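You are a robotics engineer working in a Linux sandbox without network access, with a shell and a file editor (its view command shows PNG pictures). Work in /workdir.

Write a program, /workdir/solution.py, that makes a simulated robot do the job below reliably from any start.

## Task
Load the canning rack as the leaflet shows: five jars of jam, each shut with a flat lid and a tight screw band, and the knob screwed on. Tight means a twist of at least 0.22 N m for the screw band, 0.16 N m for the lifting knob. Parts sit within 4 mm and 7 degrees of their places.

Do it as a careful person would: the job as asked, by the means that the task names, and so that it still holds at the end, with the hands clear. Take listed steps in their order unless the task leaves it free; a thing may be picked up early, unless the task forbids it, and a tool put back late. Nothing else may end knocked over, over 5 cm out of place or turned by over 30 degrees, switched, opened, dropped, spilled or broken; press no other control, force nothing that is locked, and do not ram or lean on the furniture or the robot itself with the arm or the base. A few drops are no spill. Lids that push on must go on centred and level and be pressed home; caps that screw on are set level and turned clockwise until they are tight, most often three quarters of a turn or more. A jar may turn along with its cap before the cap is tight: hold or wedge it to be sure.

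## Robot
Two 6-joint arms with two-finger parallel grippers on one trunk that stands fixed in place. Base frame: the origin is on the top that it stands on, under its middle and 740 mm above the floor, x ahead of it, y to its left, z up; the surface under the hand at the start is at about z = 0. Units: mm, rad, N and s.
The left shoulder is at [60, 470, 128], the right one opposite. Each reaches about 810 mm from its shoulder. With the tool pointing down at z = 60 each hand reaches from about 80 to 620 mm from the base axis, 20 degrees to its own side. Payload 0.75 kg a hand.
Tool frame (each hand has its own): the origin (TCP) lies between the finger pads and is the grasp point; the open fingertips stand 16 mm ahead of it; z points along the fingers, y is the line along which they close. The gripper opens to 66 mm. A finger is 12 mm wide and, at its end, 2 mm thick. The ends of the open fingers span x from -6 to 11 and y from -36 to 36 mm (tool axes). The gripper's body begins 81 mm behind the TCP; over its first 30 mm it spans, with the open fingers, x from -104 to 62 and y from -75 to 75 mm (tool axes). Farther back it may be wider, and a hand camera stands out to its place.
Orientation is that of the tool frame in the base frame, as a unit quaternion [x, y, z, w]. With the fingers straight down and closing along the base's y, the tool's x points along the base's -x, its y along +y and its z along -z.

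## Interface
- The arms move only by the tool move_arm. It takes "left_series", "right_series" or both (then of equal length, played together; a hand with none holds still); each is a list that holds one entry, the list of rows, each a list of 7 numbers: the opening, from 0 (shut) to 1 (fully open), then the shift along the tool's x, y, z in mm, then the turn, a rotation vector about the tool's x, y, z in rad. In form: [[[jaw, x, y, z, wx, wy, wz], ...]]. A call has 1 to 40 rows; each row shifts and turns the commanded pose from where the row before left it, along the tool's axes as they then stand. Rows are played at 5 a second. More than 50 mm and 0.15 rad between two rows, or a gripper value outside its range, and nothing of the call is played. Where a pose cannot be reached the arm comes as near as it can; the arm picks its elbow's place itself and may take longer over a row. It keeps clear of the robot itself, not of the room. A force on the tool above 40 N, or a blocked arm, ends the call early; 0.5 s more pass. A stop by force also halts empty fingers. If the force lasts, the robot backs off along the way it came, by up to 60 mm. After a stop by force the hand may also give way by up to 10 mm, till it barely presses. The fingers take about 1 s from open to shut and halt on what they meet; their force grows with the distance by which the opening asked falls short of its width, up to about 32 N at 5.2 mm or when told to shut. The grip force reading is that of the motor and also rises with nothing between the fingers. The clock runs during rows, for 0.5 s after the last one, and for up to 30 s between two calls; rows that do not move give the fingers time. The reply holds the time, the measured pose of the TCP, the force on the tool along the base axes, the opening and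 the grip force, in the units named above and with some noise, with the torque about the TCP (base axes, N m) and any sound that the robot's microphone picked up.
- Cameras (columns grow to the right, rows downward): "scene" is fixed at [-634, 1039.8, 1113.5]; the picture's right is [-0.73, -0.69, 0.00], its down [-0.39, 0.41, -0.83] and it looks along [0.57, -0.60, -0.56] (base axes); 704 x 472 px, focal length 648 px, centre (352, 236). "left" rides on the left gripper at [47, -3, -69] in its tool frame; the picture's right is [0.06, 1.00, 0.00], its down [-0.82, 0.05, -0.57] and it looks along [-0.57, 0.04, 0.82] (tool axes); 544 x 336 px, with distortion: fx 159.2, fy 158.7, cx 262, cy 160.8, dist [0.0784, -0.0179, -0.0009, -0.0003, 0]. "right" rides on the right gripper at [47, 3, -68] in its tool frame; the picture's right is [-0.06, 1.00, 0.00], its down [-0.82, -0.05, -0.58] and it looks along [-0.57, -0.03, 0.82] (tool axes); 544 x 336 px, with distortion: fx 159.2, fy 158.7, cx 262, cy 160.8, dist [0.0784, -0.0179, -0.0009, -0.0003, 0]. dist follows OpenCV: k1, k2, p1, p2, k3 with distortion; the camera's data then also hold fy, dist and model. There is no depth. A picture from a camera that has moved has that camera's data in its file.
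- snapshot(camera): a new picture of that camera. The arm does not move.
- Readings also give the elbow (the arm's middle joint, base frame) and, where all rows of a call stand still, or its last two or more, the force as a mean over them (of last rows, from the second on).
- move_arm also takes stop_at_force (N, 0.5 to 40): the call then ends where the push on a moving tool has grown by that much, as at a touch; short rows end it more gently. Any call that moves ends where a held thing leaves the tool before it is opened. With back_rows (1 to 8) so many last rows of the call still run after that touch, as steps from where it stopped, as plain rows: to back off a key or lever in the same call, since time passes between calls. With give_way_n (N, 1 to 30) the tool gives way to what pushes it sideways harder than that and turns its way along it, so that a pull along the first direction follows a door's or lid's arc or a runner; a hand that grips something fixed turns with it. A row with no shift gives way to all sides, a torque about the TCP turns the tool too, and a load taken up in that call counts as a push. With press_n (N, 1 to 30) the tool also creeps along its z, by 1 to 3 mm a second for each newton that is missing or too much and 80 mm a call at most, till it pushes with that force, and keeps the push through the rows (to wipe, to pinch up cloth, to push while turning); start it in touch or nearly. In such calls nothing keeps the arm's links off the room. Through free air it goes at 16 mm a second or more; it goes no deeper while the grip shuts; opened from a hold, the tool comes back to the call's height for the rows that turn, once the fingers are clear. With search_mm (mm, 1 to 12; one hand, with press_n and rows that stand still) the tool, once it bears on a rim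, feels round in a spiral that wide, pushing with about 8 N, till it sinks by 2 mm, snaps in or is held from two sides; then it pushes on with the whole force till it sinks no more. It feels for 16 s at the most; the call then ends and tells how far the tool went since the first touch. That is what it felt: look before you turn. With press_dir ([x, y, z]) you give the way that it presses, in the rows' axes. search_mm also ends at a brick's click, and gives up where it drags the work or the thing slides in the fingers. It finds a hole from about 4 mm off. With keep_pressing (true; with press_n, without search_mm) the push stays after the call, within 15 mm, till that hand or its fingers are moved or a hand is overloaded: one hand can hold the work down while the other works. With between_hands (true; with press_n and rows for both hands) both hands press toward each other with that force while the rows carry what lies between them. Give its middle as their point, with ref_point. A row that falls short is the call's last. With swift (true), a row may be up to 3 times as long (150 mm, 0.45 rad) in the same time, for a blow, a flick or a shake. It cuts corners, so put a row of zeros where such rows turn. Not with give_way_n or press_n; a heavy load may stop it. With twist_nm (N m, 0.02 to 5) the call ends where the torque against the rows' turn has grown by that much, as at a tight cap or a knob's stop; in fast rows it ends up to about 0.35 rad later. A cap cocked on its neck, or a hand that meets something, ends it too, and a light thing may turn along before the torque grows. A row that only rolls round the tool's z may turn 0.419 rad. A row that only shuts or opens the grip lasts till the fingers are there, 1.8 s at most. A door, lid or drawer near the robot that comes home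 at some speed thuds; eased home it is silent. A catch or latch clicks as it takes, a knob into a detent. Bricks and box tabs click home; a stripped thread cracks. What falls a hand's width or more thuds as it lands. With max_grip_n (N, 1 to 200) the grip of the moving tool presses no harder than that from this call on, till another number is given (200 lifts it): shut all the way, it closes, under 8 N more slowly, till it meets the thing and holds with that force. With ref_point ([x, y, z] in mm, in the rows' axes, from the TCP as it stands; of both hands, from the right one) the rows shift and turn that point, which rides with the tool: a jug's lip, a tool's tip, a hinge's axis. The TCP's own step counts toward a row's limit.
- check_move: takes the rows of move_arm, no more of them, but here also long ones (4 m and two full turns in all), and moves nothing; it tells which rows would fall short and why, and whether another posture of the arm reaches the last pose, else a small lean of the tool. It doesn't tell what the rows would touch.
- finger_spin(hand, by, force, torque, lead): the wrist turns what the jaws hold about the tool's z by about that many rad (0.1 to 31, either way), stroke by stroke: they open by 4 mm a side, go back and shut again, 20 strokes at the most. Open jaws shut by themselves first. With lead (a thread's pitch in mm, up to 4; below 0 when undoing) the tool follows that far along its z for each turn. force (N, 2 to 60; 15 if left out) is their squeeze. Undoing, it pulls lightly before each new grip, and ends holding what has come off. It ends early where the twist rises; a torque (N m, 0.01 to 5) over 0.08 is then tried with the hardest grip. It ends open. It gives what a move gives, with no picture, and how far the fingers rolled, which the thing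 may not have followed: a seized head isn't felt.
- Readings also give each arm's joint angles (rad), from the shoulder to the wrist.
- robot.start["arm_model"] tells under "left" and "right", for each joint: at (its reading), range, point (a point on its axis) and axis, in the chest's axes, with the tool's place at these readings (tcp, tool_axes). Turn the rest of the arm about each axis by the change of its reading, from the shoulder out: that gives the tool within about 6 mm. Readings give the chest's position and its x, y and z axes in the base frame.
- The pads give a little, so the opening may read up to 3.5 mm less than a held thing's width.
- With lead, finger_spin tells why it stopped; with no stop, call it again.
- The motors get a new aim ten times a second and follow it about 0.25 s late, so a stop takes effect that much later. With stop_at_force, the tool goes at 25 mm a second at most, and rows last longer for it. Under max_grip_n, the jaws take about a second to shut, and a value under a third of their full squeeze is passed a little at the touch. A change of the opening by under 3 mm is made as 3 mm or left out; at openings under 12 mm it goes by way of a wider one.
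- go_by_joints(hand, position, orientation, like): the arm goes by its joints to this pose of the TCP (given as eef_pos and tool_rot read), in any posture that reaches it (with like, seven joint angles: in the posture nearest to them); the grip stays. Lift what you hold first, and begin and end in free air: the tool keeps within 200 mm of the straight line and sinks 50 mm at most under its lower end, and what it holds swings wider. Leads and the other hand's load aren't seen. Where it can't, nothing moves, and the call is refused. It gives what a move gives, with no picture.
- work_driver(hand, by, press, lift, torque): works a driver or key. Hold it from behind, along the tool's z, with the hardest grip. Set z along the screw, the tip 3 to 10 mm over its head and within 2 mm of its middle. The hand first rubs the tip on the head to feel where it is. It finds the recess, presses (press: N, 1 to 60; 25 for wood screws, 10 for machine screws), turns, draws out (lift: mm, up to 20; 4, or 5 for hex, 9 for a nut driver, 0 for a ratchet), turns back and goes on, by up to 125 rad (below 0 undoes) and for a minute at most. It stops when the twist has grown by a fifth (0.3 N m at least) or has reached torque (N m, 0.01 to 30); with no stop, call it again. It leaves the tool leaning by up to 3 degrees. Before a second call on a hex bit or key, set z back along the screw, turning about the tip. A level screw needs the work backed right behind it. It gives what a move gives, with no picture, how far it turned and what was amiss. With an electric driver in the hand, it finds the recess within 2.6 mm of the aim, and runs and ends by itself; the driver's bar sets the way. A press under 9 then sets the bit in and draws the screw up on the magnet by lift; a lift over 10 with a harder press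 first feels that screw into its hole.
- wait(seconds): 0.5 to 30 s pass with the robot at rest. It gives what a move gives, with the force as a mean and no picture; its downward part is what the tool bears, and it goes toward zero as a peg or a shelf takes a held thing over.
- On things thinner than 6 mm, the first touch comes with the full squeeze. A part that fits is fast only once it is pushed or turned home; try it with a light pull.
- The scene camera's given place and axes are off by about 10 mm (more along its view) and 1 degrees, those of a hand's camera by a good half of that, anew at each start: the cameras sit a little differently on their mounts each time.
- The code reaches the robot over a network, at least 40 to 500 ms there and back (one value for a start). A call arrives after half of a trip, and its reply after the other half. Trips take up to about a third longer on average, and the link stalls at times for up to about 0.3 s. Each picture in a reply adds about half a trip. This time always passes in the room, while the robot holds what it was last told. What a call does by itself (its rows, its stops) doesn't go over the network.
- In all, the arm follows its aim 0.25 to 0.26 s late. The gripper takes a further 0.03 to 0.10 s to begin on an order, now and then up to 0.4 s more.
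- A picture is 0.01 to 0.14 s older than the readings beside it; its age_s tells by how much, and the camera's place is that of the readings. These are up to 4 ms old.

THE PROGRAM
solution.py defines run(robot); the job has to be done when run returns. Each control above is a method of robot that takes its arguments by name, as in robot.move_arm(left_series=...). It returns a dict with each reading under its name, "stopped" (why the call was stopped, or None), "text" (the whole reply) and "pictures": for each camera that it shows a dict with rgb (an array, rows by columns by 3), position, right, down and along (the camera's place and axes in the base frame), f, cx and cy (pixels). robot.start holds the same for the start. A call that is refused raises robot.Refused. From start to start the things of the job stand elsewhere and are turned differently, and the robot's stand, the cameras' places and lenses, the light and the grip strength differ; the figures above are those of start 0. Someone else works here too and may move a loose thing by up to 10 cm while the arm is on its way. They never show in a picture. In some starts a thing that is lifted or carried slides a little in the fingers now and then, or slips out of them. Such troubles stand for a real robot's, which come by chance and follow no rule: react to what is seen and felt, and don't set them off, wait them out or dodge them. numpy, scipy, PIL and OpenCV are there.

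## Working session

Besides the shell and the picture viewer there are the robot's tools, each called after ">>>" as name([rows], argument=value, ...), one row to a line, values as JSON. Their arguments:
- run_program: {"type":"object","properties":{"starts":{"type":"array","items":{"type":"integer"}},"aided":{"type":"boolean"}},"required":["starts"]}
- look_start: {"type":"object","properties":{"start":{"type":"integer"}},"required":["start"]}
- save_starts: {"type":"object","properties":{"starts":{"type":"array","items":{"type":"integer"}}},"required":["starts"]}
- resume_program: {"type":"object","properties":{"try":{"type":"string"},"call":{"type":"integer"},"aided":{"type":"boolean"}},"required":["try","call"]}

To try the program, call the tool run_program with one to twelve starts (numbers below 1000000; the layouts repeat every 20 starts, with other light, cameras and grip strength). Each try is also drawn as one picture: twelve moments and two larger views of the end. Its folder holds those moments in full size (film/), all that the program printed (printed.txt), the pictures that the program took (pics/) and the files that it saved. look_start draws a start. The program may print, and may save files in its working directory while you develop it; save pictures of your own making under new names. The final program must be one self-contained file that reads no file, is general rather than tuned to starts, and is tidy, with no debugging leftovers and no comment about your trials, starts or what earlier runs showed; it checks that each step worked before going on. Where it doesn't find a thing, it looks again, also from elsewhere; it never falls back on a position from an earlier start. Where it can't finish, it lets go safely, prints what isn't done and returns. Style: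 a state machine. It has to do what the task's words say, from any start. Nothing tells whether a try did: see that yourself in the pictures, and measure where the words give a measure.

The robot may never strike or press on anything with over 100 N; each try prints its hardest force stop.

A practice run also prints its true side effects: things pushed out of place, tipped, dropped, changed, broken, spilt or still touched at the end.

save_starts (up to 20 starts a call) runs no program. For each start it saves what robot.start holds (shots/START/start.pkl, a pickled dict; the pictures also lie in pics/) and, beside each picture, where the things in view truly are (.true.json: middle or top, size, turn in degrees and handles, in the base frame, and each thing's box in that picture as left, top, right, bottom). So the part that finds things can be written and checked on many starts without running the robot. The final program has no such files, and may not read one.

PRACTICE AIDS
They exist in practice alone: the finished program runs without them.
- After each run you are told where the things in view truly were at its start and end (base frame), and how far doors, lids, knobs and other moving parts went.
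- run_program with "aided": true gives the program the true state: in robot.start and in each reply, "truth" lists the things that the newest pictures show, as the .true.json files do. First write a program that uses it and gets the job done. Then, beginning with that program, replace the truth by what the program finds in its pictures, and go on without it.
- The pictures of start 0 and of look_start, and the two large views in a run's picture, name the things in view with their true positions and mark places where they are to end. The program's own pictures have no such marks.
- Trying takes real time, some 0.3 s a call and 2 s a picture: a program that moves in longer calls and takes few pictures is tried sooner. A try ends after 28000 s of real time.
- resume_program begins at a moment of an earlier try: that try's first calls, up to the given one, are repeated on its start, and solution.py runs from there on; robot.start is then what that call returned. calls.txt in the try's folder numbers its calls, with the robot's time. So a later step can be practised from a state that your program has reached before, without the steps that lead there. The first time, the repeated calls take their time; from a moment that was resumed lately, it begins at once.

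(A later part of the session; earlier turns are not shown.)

```bash
cd /workdir; cat dev/p1_base.py dev/p2_arm.py
```

```text
from functools import cached_property

import cv2
import numpy as np
from scipy import ndimage
from scipy.optimize import least_squares
from scipy.spatial import cKDTree
from scipy.spatial.transform import Rotation

# ---------------------------------------------------------------- geometry (mm, rad)

UP = np.array([0.0, 0.0, 1.0])


def unit(v):
    v = np.asarray(v, float)
    return v / (np.linalg.norm(v, axis=-1, keepdims=True) + 1e-12)


def rot(v):
    """The rotation matrix of a rotation vector."""
    return cv2.Rodrigues(np.asarray(v, float).reshape(3, 1))[0]


def rotvec(m):
    return Rotation.from_matrix(m).as_rotvec()


def frame(rotation=None, origin=(0.0, 0.0, 0.0)):
    pose = np.eye(4)
    if rotation is not None:
        pose[:3, :3] = rotation
    pose[:3, 3] = origin
    return pose


def inv(pose):
    return frame(pose[:3, :3].T, -pose[:3, :3].T @ pose[:3, 3])


def apply(pose, points):
    return np.asarray(points, float) @ pose[:3, :3].T + pose[:3, 3]


def shifted(pose, by):
    return frame(pose[:3, :3], pose[:3, 3] + by)


def raised(pose, by):
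    return shifted(pose, UP * by)


def nudged(pose, x):
    """The pose shifted by x[:3] and turned about its own origin by x[3:], in the outer axes."""
    return frame(rot(x[3:]) @ pose[:3, :3], pose[:3, 3] + x[:3])


def difference(pose, other):
    """The x for which nudged(other, x) is pose."""
    return np.r_[pose[:3, 3] - other[:3, 3], rotvec(pose[:3, :3] @ other[:3, :3].T)]


def swing(a, b):
    """The shortest rotation that takes direction a to direction b."""
    a, b = unit(a), unit(b)
    axis = np.cross(a, b)
    return rot(unit(axis) * np.arctan2(np.linalg.norm(axis), a @ b))


def angle(a, b):
    return float(np.arccos(np.clip(unit(a) @ unit(b), -1, 1)))


def wrap(a):
    return (a + np.pi) % (2 * np.pi) - np.pi


def heading_of(v):
    return float(np.arctan2(v[1], v[0]))


def level(a):
    """The level unit vector of a heading."""
    return np.array([np.cos(a), np.sin(a), 0.0])


def hand_axes(heading, lean=0.0):
    """Tool axes with the fingers down, the camera facing the heading and the fingers leant toward it."""
    return rot(UP * heading) @ rot([0, -lean, 0]) @ np.diag([-1.0, 1.0, -1.0])


class Trouble(Exception):
    """A step did not work."""

# ---------------------------------------------------------------- the arms

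JOINTS = [0, 1, 3, 4, 5, 6]
FULL_OPENING = 66.0
WEIGHTS = np.array([1, 1, 1, 200, 200, 200.0])
TRUST = np.array([0.004, 0.004, 0.004, 0.55, 0.55, 0.55])  # of the tool's readings, against those of the joints
STIFFNESS = np.array([43, 265, 227, 10.4, 37, 10.4])  # of the joints, N m per rad


class Arm:
    """One arm. Poses are true ones: the joint readings plus offsets that the pictures give."""

    def __init__(self, robot, side):
        self.robot, self.side = robot, side
        model = robot.start["arm_model"][side]
        chest = np.array(robot.start["chest position"])
        self.rest = np.array(model["at"])[JOINTS]
        self.limits = np.array(model["range"])[JOINTS]
        self.pivots = np.array(model["point"])[JOINTS] + chest
        self.axes = unit(np.array(model["axis"])[JOINTS])
        self.tool = frame(rot(rotvec(np.array(model["tool_axes"]).T)), np.array(model["tcp"]) + chest)
        self.shoulder = self.pivots[1]
        self.offsets = np.zeros(6)
        self.jaw = 1.0
        self.read(robot.start)
        self.aim = self.q + self.lag(self.q).mean(0)

    # ---- kinematics

    def forward(self, q):
        """The tool's pose and Jacobian at these joint angles."""
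        turn, shift = np.eye(3), np.zeros(3)
        axes, pivots = np.empty((6, 3)), np.empty((6, 3))
        for j in range(6):
            axes[j], pivots[j] = turn @ self.axes[j], turn @ self.pivots[j] + shift
            turn = turn @ rot(self.axes[j] * (q[j] - self.rest[j]))
            shift = pivots[j] - turn @ self.pivots[j]
        pose = frame(turn, shift) @ self.tool
        return pose, np.vstack([np.cross(axes, pose[:3, 3] - pivots).T, axes.T])

    def solve(self, pose, q):
        """The joint angles near q that give the pose, or None."""
        q = np.array(q, float)
        for _ in range(30):
            now, jacobian = self.forward(q)
            error = difference(pose, now) * WEIGHTS
            if np.linalg.norm(error) < 0.01:
                return q
            jacobian = jacobian * WEIGHTS[:, None]
            step = np.linalg.solve(jacobian.T @ jacobian + 4 * np.eye(6), jacobian.T @ error)
            q += step * min(1.0, 0.4 / (np.abs(step).max() + 1e-9))
        return None

    def wrist(self, pose):
        """The wrist's place, from the shoulder."""
        return pose[:3, 3] - 200 * pose[:3, 2] - self.shoulder

    def allows(self, q, margin):
        return q is not None and bool((np.abs(q - self.offsets - self.limits.mean(1)) < np.ptp(self.limits, axis=1) / 2 - margin).all())

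    def posture(self, pose, bend=1):
        """The elbow-up joint angles for a pose, with the wrist bent down (1) or up (-1); None if out of easy reach."""
        wrist = self.wrist(pose)
        if np.linalg.norm(wrist) > 590 or np.hypot(*wrist[:2]) < 135:
            return None
        q = self.rest * [0, 1, 1, 0, 1, 0]
        q[0] = self.axes[0, 2] * wrap(heading_of(wrist) - heading_of(self.wrist(self.forward(q)[0])))
        q = self.solve(frame(hand_axes(heading_of(wrist)), self.shoulder + wrist - 200 * UP), q)
        if q is None:
            return None
        hanging, jacobian = self.forward(q)
        forearm = jacobian[3:, 3]
        was, now = unit(np.cross(forearm, hanging[:3, 2])), bend * unit(np.cross(forearm, pose[:3, 2]))
        q[3] += np.arctan2(np.cross(was, now) @ forearm, was @ now)
        q[4] = bend * angle(forearm, pose[:3, 2])
        q[5] = wrap(q[5] + difference(pose, self.forward(q)[0])[3:] @ pose[:3, 2])
        q = self.solve(pose, q)
        return q if self.allows(q, 0.08) else None

    def lag(self, q):
        """How far each joint's aim lies from the joint while it moves up (row 0) or down (row 1)."""
        far = np.hypot(*self.wrist(self.forward(q)[0])[:2]) - 238
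        return 1e-3 * np.array([[2.3, -0.7 - 0.018 * far, -1.0, 3.3, 4.3, 2.5],
                                [-2.3, -14.0 - 0.081 * far, -16.0, -3.3, -3.5, -2.5]])

    # ---- readings

    def read(self, reply):
        self.reply = reply
        q = np.array(reply[self.side + "_joint angles"])[JOINTS]
        told = frame(Rotation.from_quat(reply[self.side + "_tool_rot"]).as_matrix(), reply[self.side + "_eef_pos"])
        pose, jacobian = self.forward(q)
        weighted = jacobian.T * TRUST ** 2
        self.q = q + np.linalg.solve(weighted @ jacobian + np.eye(6), weighted @ difference(told, pose))
        self.width = float(reply[self.side + "_width"])
        self.twist = float(-told[:3, 2] @ reply[self.side + "_moment"])

    @property
    def pose(self):
        return self.forward(self.q + self.offsets)[0]

    # ---- rows

    def still(self, count):
        return [[self.jaw, 0, 0, 0, 0, 0, 0]] * count

    def steer(self, aim):
        """The rows that take the joints' aim there."""
        start, rows = self.forward(self.aim)[0], []
        gap = difference(self.forward(aim)[0], start)
        count = int(max(1, np.ceil(np.linalg.norm(gap[:3]) / 49), np.ceil(np.linalg.norm(gap[3:]) / 0.148)))
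        for i in range(count):
            leg = inv(nudged(start, gap * i / count)) @ nudged(start, gap * (i + 1) / count)
            rows.append([self.jaw, *leg[:3, 3], *rotvec(leg[:3, :3])])
        self.aim = aim
        return rows

    def roll(self, by, step=0.4):
        """The rows that turn the last joint alone."""
        count = int(np.ceil(abs(by) / step))
        self.aim = self.aim + [0, 0, 0, 0, 0, by]
        return [[self.jaw, 0, 0, 0, 0, 0, by / count]] * count

    def bear(self, weight):
        """The rows that make the tool, where it stands, press down with this force; 0 eases it."""
        yields = -self.forward(self.q + self.offsets)[1][2] * weight / 1000 / STIFFNESS
        up, down = self.lag(self.q)
        return self.steer(self.q + yields + (up + down) / 2 + np.clip(yields / 0.004, -1, 1) * (up - down) / 2)

    def play(self, rows, **options):
        """Plays the rows; tells whether the arm went all the way."""
        for first in range(0, len(rows), 40):
            series = [[[float(v) for v in row] for row in rows[first:first + 40]]]
            self.read(self.robot.move_arm(**{self.side + "_series": series}, **options))
            if self.reply["stopped"]:
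                break
        if self.reply["stopped"] or np.abs(self.aim - self.q).max() > 0.13:
            up, down = self.q + self.lag(self.q)
            self.aim = np.clip(self.q, down, up)
            return False
        return True

    def set_jaw(self, width, **options):
        self.jaw = float(np.clip(width / FULL_OPENING, 0, 1))
        self.play(self.still(3), **options)

    # ---- moves

    def track(self, poses, step):
        """Joint readings, one set a row, along straight lines through the poses."""
        q, here, track = self.q + self.offsets, self.pose, []
        for pose, stride in zip(poses, np.broadcast_to(step, len(poses))):
            gap = difference(pose, here)
            count = int(max(1, np.ceil(np.linalg.norm(gap[:3]) / stride), np.ceil(np.linalg.norm(gap[3:]) / 0.12)))
            for i in range(1, count + 1):
                q = self.solve(nudged(here, gap * i / count), q)
                if not self.allows(q, 0):
                    raise Trouble(f"the {self.side} arm can't reach {np.round(pose[:3, 3])}")
                track.append(q - self.offsets)
            here = pose
        return track

    def move(self, *poses, step=30.0, free=True, settle=2):
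        """Straight lines through the poses, aiming each joint ahead by its sag and friction.

        In free air, what the joints then lag by corrects the aim. Tells whether the whole way was run.
        """
        rows, start, q, way = [], self.q, self.q, np.zeros(6)
        for goal in self.track(poses, step):
            moves = np.abs(goal - q) > 5e-4
            way, q = np.where(moves, np.sign(goal - q), way), np.where(moves, goal, q)
            up, down = q + self.lag(q)
            rows += self.steer(np.where(way > 0, up, np.where(way < 0, down, np.clip(self.aim, down, up))))
        if not self.play(rows + self.still(settle)):
            return False
        if free and settle:
            up, down = self.q + self.lag(self.q)
            slid = (way != 0) & ((np.abs(self.q - start) > 8e-4) | ((q - self.q) * way > 0))
            self.aim = np.where(slid, self.aim + 0.85 * (np.where(way > 0, up, down) - self.aim), self.aim)
        return True

    def travel(self, pose, step=45.0):
        """To a far pose in free air, by an even change of the joints at an even height."""
        goal = self.posture(pose)
        if goal is None:
            raise Trouble(f"the {self.side} arm can't reach {np.round(pose[:3, 3])}")
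        start, low, high = self.q + self.offsets, self.pose[2, 3], pose[2, 3]
        way = [self.forward(start + (goal - start) * t)[0] for t in np.linspace(0, 1, 9)[1:]]
        for t, stop in zip(np.linspace(0, 1, 9)[1:], way):
            stop[2, 3] = low + (high - low) * t
        gaps = [difference(b, a) for a, b in zip([self.pose] + way, way)]
        size = max(max(np.linalg.norm(g[:3]) / step, np.linalg.norm(g[3:]) / 0.12) for g in gaps)
        return self.move(*(way if size > 0.6 else way[1::2] if size > 0.25 else way[-1:]), step=step)

    def swing_to(self, q):
        """By the joints to another posture, in free air."""
        aim = q - self.offsets + self.lag(q).mean(0)
        pose = self.forward(aim)[0]
        self.read(self.robot.go_by_joints(hand=self.side, position=pose[:3, 3].tolist(), like=np.insert(aim, 2, 0).tolist(),
                                          orientation=Rotation.from_matrix(pose[:3, :3]).as_quat().tolist()))
        self.aim = aim
        if np.abs(aim - self.q).max() > 0.13:
            self.aim = self.q
            raise Trouble(f"the {self.side} arm didn't get into its posture")

    def settle_at(self, pose, within=0.7, step=15.0):
        """Moves to the pose and takes out what is left of the error."""
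        for _ in range(3):
            self.move(pose, step=step)
            if np.linalg.norm(difference(pose, self.pose) * [1, 1, 0.6, 60, 60, 30]) < within:
                break
```

```bash
cd /workdir; cat dev/p3_view.py dev/p4_things.py
```

```text
# ---------------------------------------------------------------- pictures

# A finger's outline in the tool frame, with y counted from the inner face: far edge, tip, near edge.
FINGER = np.array([[[-2.28, 0, 15.85], [-26.96, 6.89, -52.07]],
                   [[-2.28, 0, 15.85], [7.48, 0, 15.87]],
                   [[7.48, 1.78, 15.87], [17.83, 24.64, -35.95]]])


def blur(image, sigma):
    return cv2.GaussianBlur(image, (0, 0), sigma)


def sample(image, uv):
    """The image's values at pixel places."""
    flat = np.asarray(uv, np.float32).reshape(-1, 2)
    padded = np.resize(flat, (-(-max(len(flat), 1) // 256), 256, 2))
    values = cv2.remap(image, padded, None, cv2.INTER_LINEAR, borderMode=cv2.BORDER_REPLICATE)
    return values.reshape(-1, *image.shape[2:])[:len(flat)].reshape(uv.shape[:-1] + image.shape[2:])


def fit(residual, x, spread, scale=0.5, rounds=4):
    """Robust Gauss-Newton for residuals in pixels; x is drawn toward 0 with the given spread."""
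    x, spread = np.array(x, float), np.asarray(spread, float)
    for _ in range(rounds):
        r = residual(x)
        slopes = np.stack([(residual(x + e * 1e-3) - r) * 1e3 for e in np.diag(spread)], 1)
        weighted = slopes.T / (scale ** 2 + r ** 2)
        x -= spread * np.linalg.solve(weighted @ slopes + np.eye(len(x)), weighted @ r + x / spread)
    return x


def steepest(profiles, steps, reach):
    """Where each profile (sampled every half pixel) rises most within reach, and by how much."""
    rise = profiles[:, 4:] - profiles[:, :-4]
    places = steps[2:-2]
    best = np.where(np.abs(places) <= reach, rise * (1 - 0.3 * (places / reach) ** 2), -np.inf).argmax(1)
    near = np.clip(best[:, None] + np.arange(-3, 4), 0, len(places) - 1)
    weights = np.maximum(np.take_along_axis(rise, near, 1), 0) ** 3 + 1e-12
    return (weights * places[near]).sum(1) / weights.sum(1), rise[np.arange(len(rise)), best]


def across(uv, normals, reach):
    """Pixel places along each normal, and their distances."""
    steps = np.arange(-np.ceil(reach) - 2.5, np.ceil(reach) + 2.6, 0.5)
    return uv[:, None] + steps[:, None] * normals[:, None], steps


def camera_pose(picture):
    axes = np.array([picture["right"], picture["down"], picture["along"]]).T
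    return frame(rot(rotvec(axes)), picture["position"])


class View:
    """A picture of a hand's camera, with the tool's pose and the camera's place on the tool."""

    def __init__(self, picture, tool, mount, width):
        self.rgb = blur(picture["rgb"].astype(np.float32), 0.5)
        self.grey = self.rgb.mean(2)
        self.size = np.array(self.grey.shape[::-1])
        self.focal = np.array([picture["f"], picture.get("fy", picture["f"])])
        self.centre = np.array([picture["cx"], picture["cy"]]) - 0.5
        self.dist = picture.get("dist", np.zeros(5))
        self.tool, self.mount, self.width = tool, mount, width
        self.free = self.beside_fingers()

    @property
    def pose(self):
        return self.tool @ self.mount

    @property
    def eye(self):
        return self.pose[:3, 3]

    @cached_property
    def colours(self):
        """For each colour of the job, 1 at the pixels that have it."""
        red, green, blue = np.log(blur(self.rgb, 0.7) + 3).transpose(2, 0, 1)
        red, blue = red - green, blue - green
        wood = (red > 0.0) & (red < 0.6) & (blue < -0.14) & (red + blue > -0.25)
        teal = (red < -0.13) & (red + blue < -0.1) & (blue > -0.16)
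        dark = self.grey < 0.58 * np.percentile(self.grey[self.free > 0], 40)
        masks = {"jam": (red > 0.3) & (red + blue > 0.27),
                 "steel": (red + blue > -0.07) & (red < 0.22) & (blue > -0.14) & (self.grey > 50),
                 "gold": (blue < -0.16) & (red + blue < -0.16),
                 "black": dark & (red + blue > -0.1) & (red < 0.3),
                 "wood": wood, "teal": teal, "table": wood | teal}
        return {name: blur(mask.astype(np.float32), 0.7) for name, mask in masks.items()}

    def pixels(self, local):
        """Pixel places of points in the camera's frame."""
        k1, k2, p1, p2 = self.dist[:4]
        depth = np.maximum(local[..., 2], 1.0)
        x, y = local[..., 0] / depth, local[..., 1] / depth
        r2 = np.minimum(x * x + y * y, 3.6)
        gain = 1 + r2 * (k1 + r2 * k2)
        return np.stack([x * gain + 2 * p1 * x * y + p2 * (r2 + 2 * x * x),
                         y * gain + p1 * (r2 + 2 * y * y) + 2 * p2 * x * y], -1) * self.focal + self.centre

    def project(self, points, pose=None):
        """Pixel places of points in the base frame, or in the frame of the given pose."""
        return self.pixels(apply(inv(self.pose) if pose is None else inv(self.pose) @ pose, points))

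    def rays(self, uv):
        local = np.concatenate([(uv - self.centre) / self.focal, np.ones(uv.shape[:-1] + (1,))], -1)
        for _ in range(8):
            local[..., :2] += 0.9 * (uv - self.pixels(local)) / self.focal
        return unit(local @ self.pose[:3, :3].T)

    def on_plane(self, uv, height, pose=np.eye(4)):
        """Where the pixels' rays meet the plane at this height, in the frame of the pose."""
        eye, rays = apply(inv(pose), self.eye), self.rays(uv) @ pose[:3, :3]
        return eye + rays * ((height - eye[2]) / np.minimum(rays[..., 2:], -1e-3))

    def beside_fingers(self):
        """1 for the pixels that show neither the fingers nor the picture's border."""
        free = np.zeros(self.grey.shape, np.uint8)
        free[3:-3, 3:-3] = 1
        shares = np.linspace(0, 1.15, 12)[:, None]
        far, _, near = FINGER[:, :1] + shares * (FINGER[:, 1:] - FINGER[:, :1])
        for side in (1, -1):
            outline = (np.vstack([far[::-1], FINGER[1, 1:], near]) + [0, self.width / 2, 0]) * [1, side, 1]
            uv = self.project(outline, self.tool)
            edge = self.centre[0] + side * 900
            uv = np.vstack([uv, [[edge, uv[-1, 1] - 25], [edge, 900], [uv[0, 0], 900]]])
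            cv2.fillPoly(free, [uv.round().astype(np.int32)], 0)
        return cv2.erode(free, np.ones((5, 5), np.uint8)).astype(np.float32)

    def hide(self, pose, radius, height):
        """Leaves out the pixels that a round thing with its top at this pose covers."""
        circle = radius * np.array([level(a) for a in np.linspace(0, 2 * np.pi, 24)])
        uv = self.project(np.vstack([circle, circle - height * UP]), pose)
        cv2.fillConvexPoly(self.free, cv2.convexHull(uv.round().astype(np.int32)), 0.0)

    def shows(self, uv):
        return sample(self.free, uv) > 0.9

    def plan(self, image, low, high, height, cell, pose=None):
        """The image as seen from above on a level plane: values, visibility and the cells' places."""
        x, y = np.meshgrid(np.arange(low[0], high[0], cell), np.arange(low[1], high[1], cell), indexing="ij")
        points = np.stack([x, y, np.full(x.shape, float(height))], -1)
        uv = self.project(points, pose)
        return sample(image, uv), self.shows(uv), points


def find_mount(views, nominal):
    """The camera's true place on the tool, from the outlines of the fingers; None if they don't fit."""
    shares = [np.linspace(0.08, 0.92, 24), np.linspace(0.25, 0.75, 4), np.linspace(0.08, 0.85, 24)]
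    line = np.vstack([a + t[:, None] * (b - a) for (a, b), t in zip(FINGER, shares)])
    ahead = np.vstack([np.tile(unit(b - a), (len(t), 1)) for (a, b), t in zip(FINGER, shares)])
    outward = np.r_[np.full(24, -1.0), np.ones(28)]
    spread = np.array([6, 6, 10, 0.01, 0.01, 0.01])

    def mount(x):
        return nominal @ frame(rot(x[3:]), x[:3])

    def outline(view, x):
        points = np.stack([line, line + ahead]) + [0, view.width / 2, 0]
        uv, beyond = view.pixels(apply(inv(mount(x)), np.concatenate([points, points * [1, -1, 1]], 1)))
        return uv, unit(beyond - uv)[:, ::-1] * [1, -1] * np.r_[outward, -outward][:, None]

    def contrast(x, gap):
        total = 0.0
        for view, soft in zip(views, softened):
            uv, normals = outline(view, x)
            total += np.clip(sample(soft, uv + gap * normals) - sample(soft, uv - gap * normals), -0.3, 0.6).mean()
        return total

    def misfit(x):
        return np.concatenate([((outline(view, x)[0] - uv) * normals).sum(1)[ok] for view, uv, normals, ok in edges])

    softened = [np.log(blur(view.grey, 1.5) + 5) for view in views]
    draws, x = np.random.default_rng(0), np.zeros(6)
    for count, width, gap in ((500, 0.85, 8), (300, 0.3, 5), (200, 0.1, 3)):
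        x = max([x, *(x + draws.normal(size=(count, 6)) * spread * width)], key=lambda v: contrast(v, gap))
    for reach in (8, 5, 3, 2.5):
        edges = []
        for view in views:
            uv, normals = outline(view, x)
            places, steps = across(uv, normals, reach)
            profiles = sample(view.grey, places)
            rough = steepest(np.log(profiles + 10), steps, reach)[0]
            uv = uv + rough[:, None] * normals
            places, steps = across(uv, normals, 1.5)
            offsets, rise = steepest(sample(view.grey, places), steps, 1.5)
            inside = ((uv > 3) & (uv < view.size - 4)).all(1)
            edges.append((view, uv + offsets[:, None] * normals, normals, inside & (rise > 8)))
        x = fit(misfit, x, spread, 0.4)
    return mount(x) if (np.abs(misfit(x)) < 0.6).sum() > 50 * len(views) else None


# ---------------------------------------------------------------- the rack

PLATE_RADIUS, PLATE_TOP, HOLE_PITCH = 101.0, 6.0, 12.0
HOLES = np.array([HOLE_PITCH * (k + 4 / 3) * level(2 * np.pi * i / count) + PLATE_TOP * UP
                  for k, count in enumerate((8, 14, 20, 27, 33, 39, 46)) for i in range(count)])
HOLE_TREE = cKDTree(HOLES)


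def dark_spots(view, low, high, pose=None):
    """Pixel places of the hole-sized dark spots at the height of the rack's plate."""
    shade, seen, points = view.plan(np.log(view.grey + 5), low, high, PLATE_TOP, 0.75, pose)
    spots = blur(shade, 4.0) - blur(shade, 1.7)
    i, j = np.nonzero(((spots == ndimage.maximum_filter(spots, 9)) & (spots > 0.09) & seen)[2:-2, 2:-2])
    i, j = i + 2, j + 2
    top, before, after = spots[i, j], np.stack([spots[i - 1, j], spots[i, j - 1]]), np.stack([spots[i + 1, j], spots[i, j + 1]])
    places = points[i, j]
    places[:, :2] += (0.375 * (after - before) / (2 * top - after - before + 1e-9)).T
    return view.project(places, pose)


def match_holes(view, uv, rack, spread, gates=(3.5, 2.0, 1.2)):
    """Fits the rack's pose to the dark spots; gives it and the number of holes that match."""
    x = np.zeros(6)
    for gate in gates:
        gaps, which = HOLE_TREE.query(view.on_plane(uv, PLATE_TOP, nudged(rack, x)))
        near = gaps < gate
        if near.sum() < 8:
            return rack, 0
        x = fit(lambda v: (view.project(HOLES[which[near]], nudged(rack, v)) - uv[near]).ravel(), x, spread, gate / 4, 3)
    rack = nudged(rack, x)
    return rack, int((HOLE_TREE.query(view.on_plane(uv, PLATE_TOP, rack))[0] < 0.9).sum())


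def search_rack(view, low, high):
    """The rack's pose from the pattern of its holes, looked for in a stretch of the top; or None."""
    uv = dark_spots(view, np.subtract(low, PLATE_RADIUS), np.add(high, PLATE_RADIUS))
    red, green, blue = sample(blur(view.rgb, 3), uv).T
    uv = uv[(red < 1.35 * blue) & (green < 1.25 * red)]
    if len(uv) < 40:
        return None
    spots = view.on_plane(uv, PLATE_TOP)[:, :2]
    tree = cKDTree(spots)
    regular = (np.abs(tree.query(spots, 5)[0][:, 1:] - 13) < 4.5).sum(1) >= 3
    if regular.sum() < 25:
        return None
    middle = spots[regular][np.argmax(cKDTree(spots[regular]).query_ball_point(spots[regular], 70, return_length=True))]
    for _ in range(4):
        middle = spots[regular & (np.linalg.norm(spots - middle, axis=1) < 110)].mean(0)
    near = np.linalg.norm(spots - middle, axis=1) < 135
    uv, spots = uv[near], spots[near]
    centres = middle + np.stack(np.meshgrid(*[np.arange(-50, 50.1, 1.25)] * 2), -1).reshape(-1, 2)
    rounds = np.linalg.norm(spots - centres[:, None], axis=2) / HOLE_PITCH
    scales = np.arange(0.92, 1.081, 0.02)
    scores = np.array([(np.cos(2 * np.pi * (rounds * s - 4 / 3)) * (rounds * s < 7.9)).sum(1) for s in scales])
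    scores[scores < ndimage.maximum_filter(scores.reshape(-1, 81, 81), 3).reshape(scores.shape)] = 0
    spread = np.array([15, 15, 15, 0.06, 0.06, 0.06])
    best, most = None, 39
    for s, c in zip(*np.unravel_index(np.argsort(-scores, axis=None)[:4], scores.shape)):
        start = frame(origin=view.eye + scales[s] * (np.r_[centres[c], 0] - view.eye))

        def off_circle(x):
            radii = np.hypot(*view.on_plane(uv, PLATE_TOP, nudged(start, x))[:, :2].T) / HOLE_PITCH - 4 / 3
            return HOLE_PITCH * (radii - np.clip(np.round(radii), 0, 6))

        rack = nudged(start, fit(off_circle, np.zeros(6), spread, 1.0, 6))
        places = view.on_plane(uv, PLATE_TOP, rack)
        turns = [rot(UP * a) for a in np.radians(np.arange(0, 360, 0.75))]
        turn = max(turns, key=lambda t: np.exp(-HOLE_TREE.query(places @ t)[0] ** 2 / 4).sum())
        rack, count = match_holes(view, uv, rack @ frame(turn), spread)
        if count > most:
            best, most = rack, count
        if count > 0.7 * len(uv):
            break
    return None if best is None else track_rack(view, best)[0]


def track_rack(view, rack, spread=(6, 6, 6, 0.03, 0.03, 0.03)):
    """The rack's pose near a known one, and the number of holes that bear it out."""
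    uv = dark_spots(view, (-102, -102), (102, 102), rack)
    return match_holes(view, uv, rack, spread)

# ---------------------------------------------------------------- jars, lids, bands and the knob

RADIAL = np.array([level(a) for a in np.linspace(0, 2 * np.pi, 72, endpoint=False)])
OPPONENT = np.array([[0.17, 1.0, 0.35], [0.17, -1.0, 0.35], [0.17, 0.0, -0.7]])
MAT_TOP = 8.0


class Kind:
    """A round thing. Its pose has the origin in the middle of its top and z up its axis.

    Each ring of its outline is (radius, height, side, inner, tint). Side 1 is the arc toward the
    camera and -1 the far one; an inner ring is seen against what lies inside it; tint is 1 where the
    kind's colour is on the thing's own side of the ring and -1 where it is on the other.
    """

    def __init__(self, name, width, height, top, slant, colour, face, rings):
        self.name, self.width, self.height, self.top, self.slant = name, width, height, top, slant
        self.colour, self.face, self.rings = colour, face, np.array(rings, float)

    def outline(self, view, pose):
        """Points of the outline that the view shows, their pixels, the way into the thing and their tints."""
        eye = apply(inv(pose), view.eye)
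        radius, height, side, inner, _ = self.rings.T[:, :, None]
        points = radius[..., None] * RADIAL + height[..., None] * UP
        sight = unit(eye - points)
        shown = (sight * RADIAL).sum(2) * side > 0.03
        for k in np.flatnonzero(inner):
            passing = points + sight * ((height[k] - height) / sight[..., 2])[..., None]
            blocked = (inner > 0) & (np.hypot(passing[..., 0], passing[..., 1]) > radius[k] - 0.3)
            blocked[k] = False
            shown &= ~blocked
        ring, place = np.nonzero(shown)
        points, inward = points[shown], RADIAL[place] * (2 * inner[ring] - 1)
        uv = view.project(points, pose)
        normals = unit(view.project(points + np.cross(UP, inward), pose) - uv)[:, ::-1] * [1, -1]
        normals *= np.sign(((view.project(points + inward, pose) - uv) * normals).sum(1))[:, None]
        clear = view.shows(uv - 3 * normals) & view.shows(uv)
        return points[clear], uv[clear], normals[clear], self.rings[ring[clear], 4]


JAR = Kind("jar", 55, 66, 72, 0.17, "jam", (0, 17), [(21.5, -8.9, -1, 1, -1), (20.9, 0, 1, 1, -1), (24.4, 0.2, -1, 0, 0)])
LID = Kind("lid", 50, 5, 19, 0.05, "steel", (0, 23), [(25.05, 0, -1, 0, 1), (25.1, -0.5, 1, 0, 1)])
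BAND = Kind("band", 57, 15, 21, 0.15, "gold", (21, 28), [(28.6, -0.5, -1, 0, 1), (20.5, -0.5, 1, 1, 1), (28.1, -15.8, 1, 0, 1)])
KNOB = Kind("knob", 32, 26, 30, 0.05, "black", (0, 14), [(15.7, -2.2, -1, 0, 1), (15.7, -13.6, 1, 0, 1)])


def colour_edges(view, uv, normals, reach):
    """Where the colour first leaves the background's, along each normal; and whether it does so clearly."""
    for span, softness in ((reach, 12.0), (1.0, 1e3)):
        places, steps = across(uv, normals, span)
        colours = sample(view.rgb, places) @ OPPONENT
        gap = np.linalg.norm(colours - colours[:, :3].mean(1, keepdims=True), axis=2)
        offsets, rise = steepest(gap * softness / (gap + softness), steps, span)
        uv = uv + offsets[:, None] * normals
    return uv, rise > 3.0


def search_outline(kind, views, guess, spread):
    """The nudge of the guess, out of many random ones, that lays the outline on the strongest edges."""
    draws, middle, scatter = np.random.default_rng(0), np.zeros(6), np.diag(spread ** 2)
    for gap in (4.0, 3.0, 2.5, 2.0, 1.5):
        tries = draws.multivariate_normal(middle, scatter, 250)
        turns = Rotation.from_rotvec(tries[:, 3:]).as_matrix() @ guess[:3, :3]
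        scores = -0.004 * ((tries / spread) ** 2).sum(1)
        for view in views:
            points, _, normals, tints = kind.outline(view, nudged(guess, middle))
            uv = view.project(points @ turns.transpose(0, 2, 1) + (guess[:3, 3] + tries[:, :3])[:, None])
            within, without = uv + gap * normals, uv - gap * normals
            contrast = np.linalg.norm((sample(view.rgb, within) - sample(view.rgb, without)) @ OPPONENT, axis=2)
            colour = view.colours[kind.colour]
            marks = contrast / (contrast + 20) + 0.5 * tints * (sample(colour, within) - sample(colour, without))
            scores += marks.sum(1) / max(len(points), 20) / len(views)
        best = tries[np.argsort(-scores)[:20]]
        middle, scatter = best.mean(0), 1.5 * np.cov(best.T) + np.diag((0.04 * spread) ** 2)
    return middle


def fit_thing(kind, views, guess, spread, search=True):
    """The pose near the guess that fits the outline in these views, and the share of the outline that bears it out."""
    spread = np.r_[spread, 1e-6]
    x = search_outline(kind, views, guess, spread) if search else np.zeros(6)

    def misfit(x):
        pose = nudged(guess, x)
        return np.concatenate([((view.project(points, pose) - uv) * normals).sum(1) for view, points, uv, normals in edges])

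    for reach in (3, 2, 1.5):
        edges, count = [], 0
        for view in views:
            points, uv, normals, _ = kind.outline(view, nudged(guess, x))
            uv, clear = colour_edges(view, uv, normals, reach)
            edges.append((view, points[clear], uv[clear], normals[clear]))
            count += len(points)
        if count < 25:
            return guess, 0.0
        x = fit(misfit, x, spread, 0.25 * reach, 3)
    return nudged(guess, x), float((np.abs(misfit(x)) < 0.7).sum() / max(count, 45))


def disc(inside, outside, cell):
    steps = np.arange(-np.ceil(outside / cell), np.ceil(outside / cell) + 1) * cell
    radii = np.hypot(*np.meshgrid(steps, steps))
    kernel = ((radii >= inside) & (radii <= outside)).astype(np.float32)
    return kernel / kernel.sum()


def likely_places(kind, view, low, high, height):
    """Places at this height where a patch of the kind's colour and size shows, the best first."""
    colour, seen, points = view.plan(view.colours[kind.colour], np.subtract(low, 40), np.add(high, 40), height, 2.0)
    seen = (seen & (np.linalg.norm((points - view.eye)[..., :2], axis=2) < 1.7 * (view.eye[2] - height))).astype(np.float32)

    def share(inside, outside):
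        kernel = disc(inside, outside, 2.0)
        shown = cv2.filter2D(seen, -1, kernel, borderType=cv2.BORDER_CONSTANT)
        return cv2.filter2D(colour * seen, -1, kernel, borderType=cv2.BORDER_CONSTANT) / (shown + 0.02), shown

    inside, outside = kind.face
    score, shown = share(inside, outside)
    score = score - 0.8 * share(outside + 5, outside + 10)[0] - (share(0, inside - 7)[0] if inside else 0)
    score = blur(np.where(shown > 0.7, score, 0), 1.0)
    peaks = (score == ndimage.maximum_filter(score, 11)) & (score > 0.3)
    places = points[peaks][np.argsort(-score[peaks])]
    return [p for p in places if (p[:2] > low).all() and (p[:2] < high).all()][:12]


def share_of(view, colour, pose, radii):
    """How much of these circles round the pose's origin has the colour, of what the view shows of them."""
    uv = view.project(RADIAL * np.reshape(radii, (-1, 1, 1)), pose).reshape(-1, 2)
    shown = view.shows(uv)
    return float(sample(view.colours[colour], uv)[shown].sum() / max(shown.sum(), 1))


def face_share(kind, view, pose):
    inside, outside = kind.face
    return share_of(view, kind.colour, pose, np.linspace(inside + 1.5, outside - 3, 3))


def find_things(kind, view, low, high):
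    """The things of a kind that the view shows standing in a stretch of the table: (pose, quality) each."""
    found = []
    for place in likely_places(kind, view, low, high, kind.top):
        if any(np.linalg.norm(pose[:3, 3] - place) < 0.6 * kind.width for pose, _ in found):
            continue
        pose, quality = fit_thing(kind, [view], frame(origin=place), [4, 4, 3, kind.slant, kind.slant])
        clear = share_of(view, "table", frame(origin=pose[:3, 3]), kind.width / 2 + np.array([10, 18]))
        if quality > 0.6 and abs(pose[2, 3] - kind.top) < 14 and face_share(kind, view, pose) > 0.4 and clear > 0.35:
            found.append((pose, quality))
    return found
```

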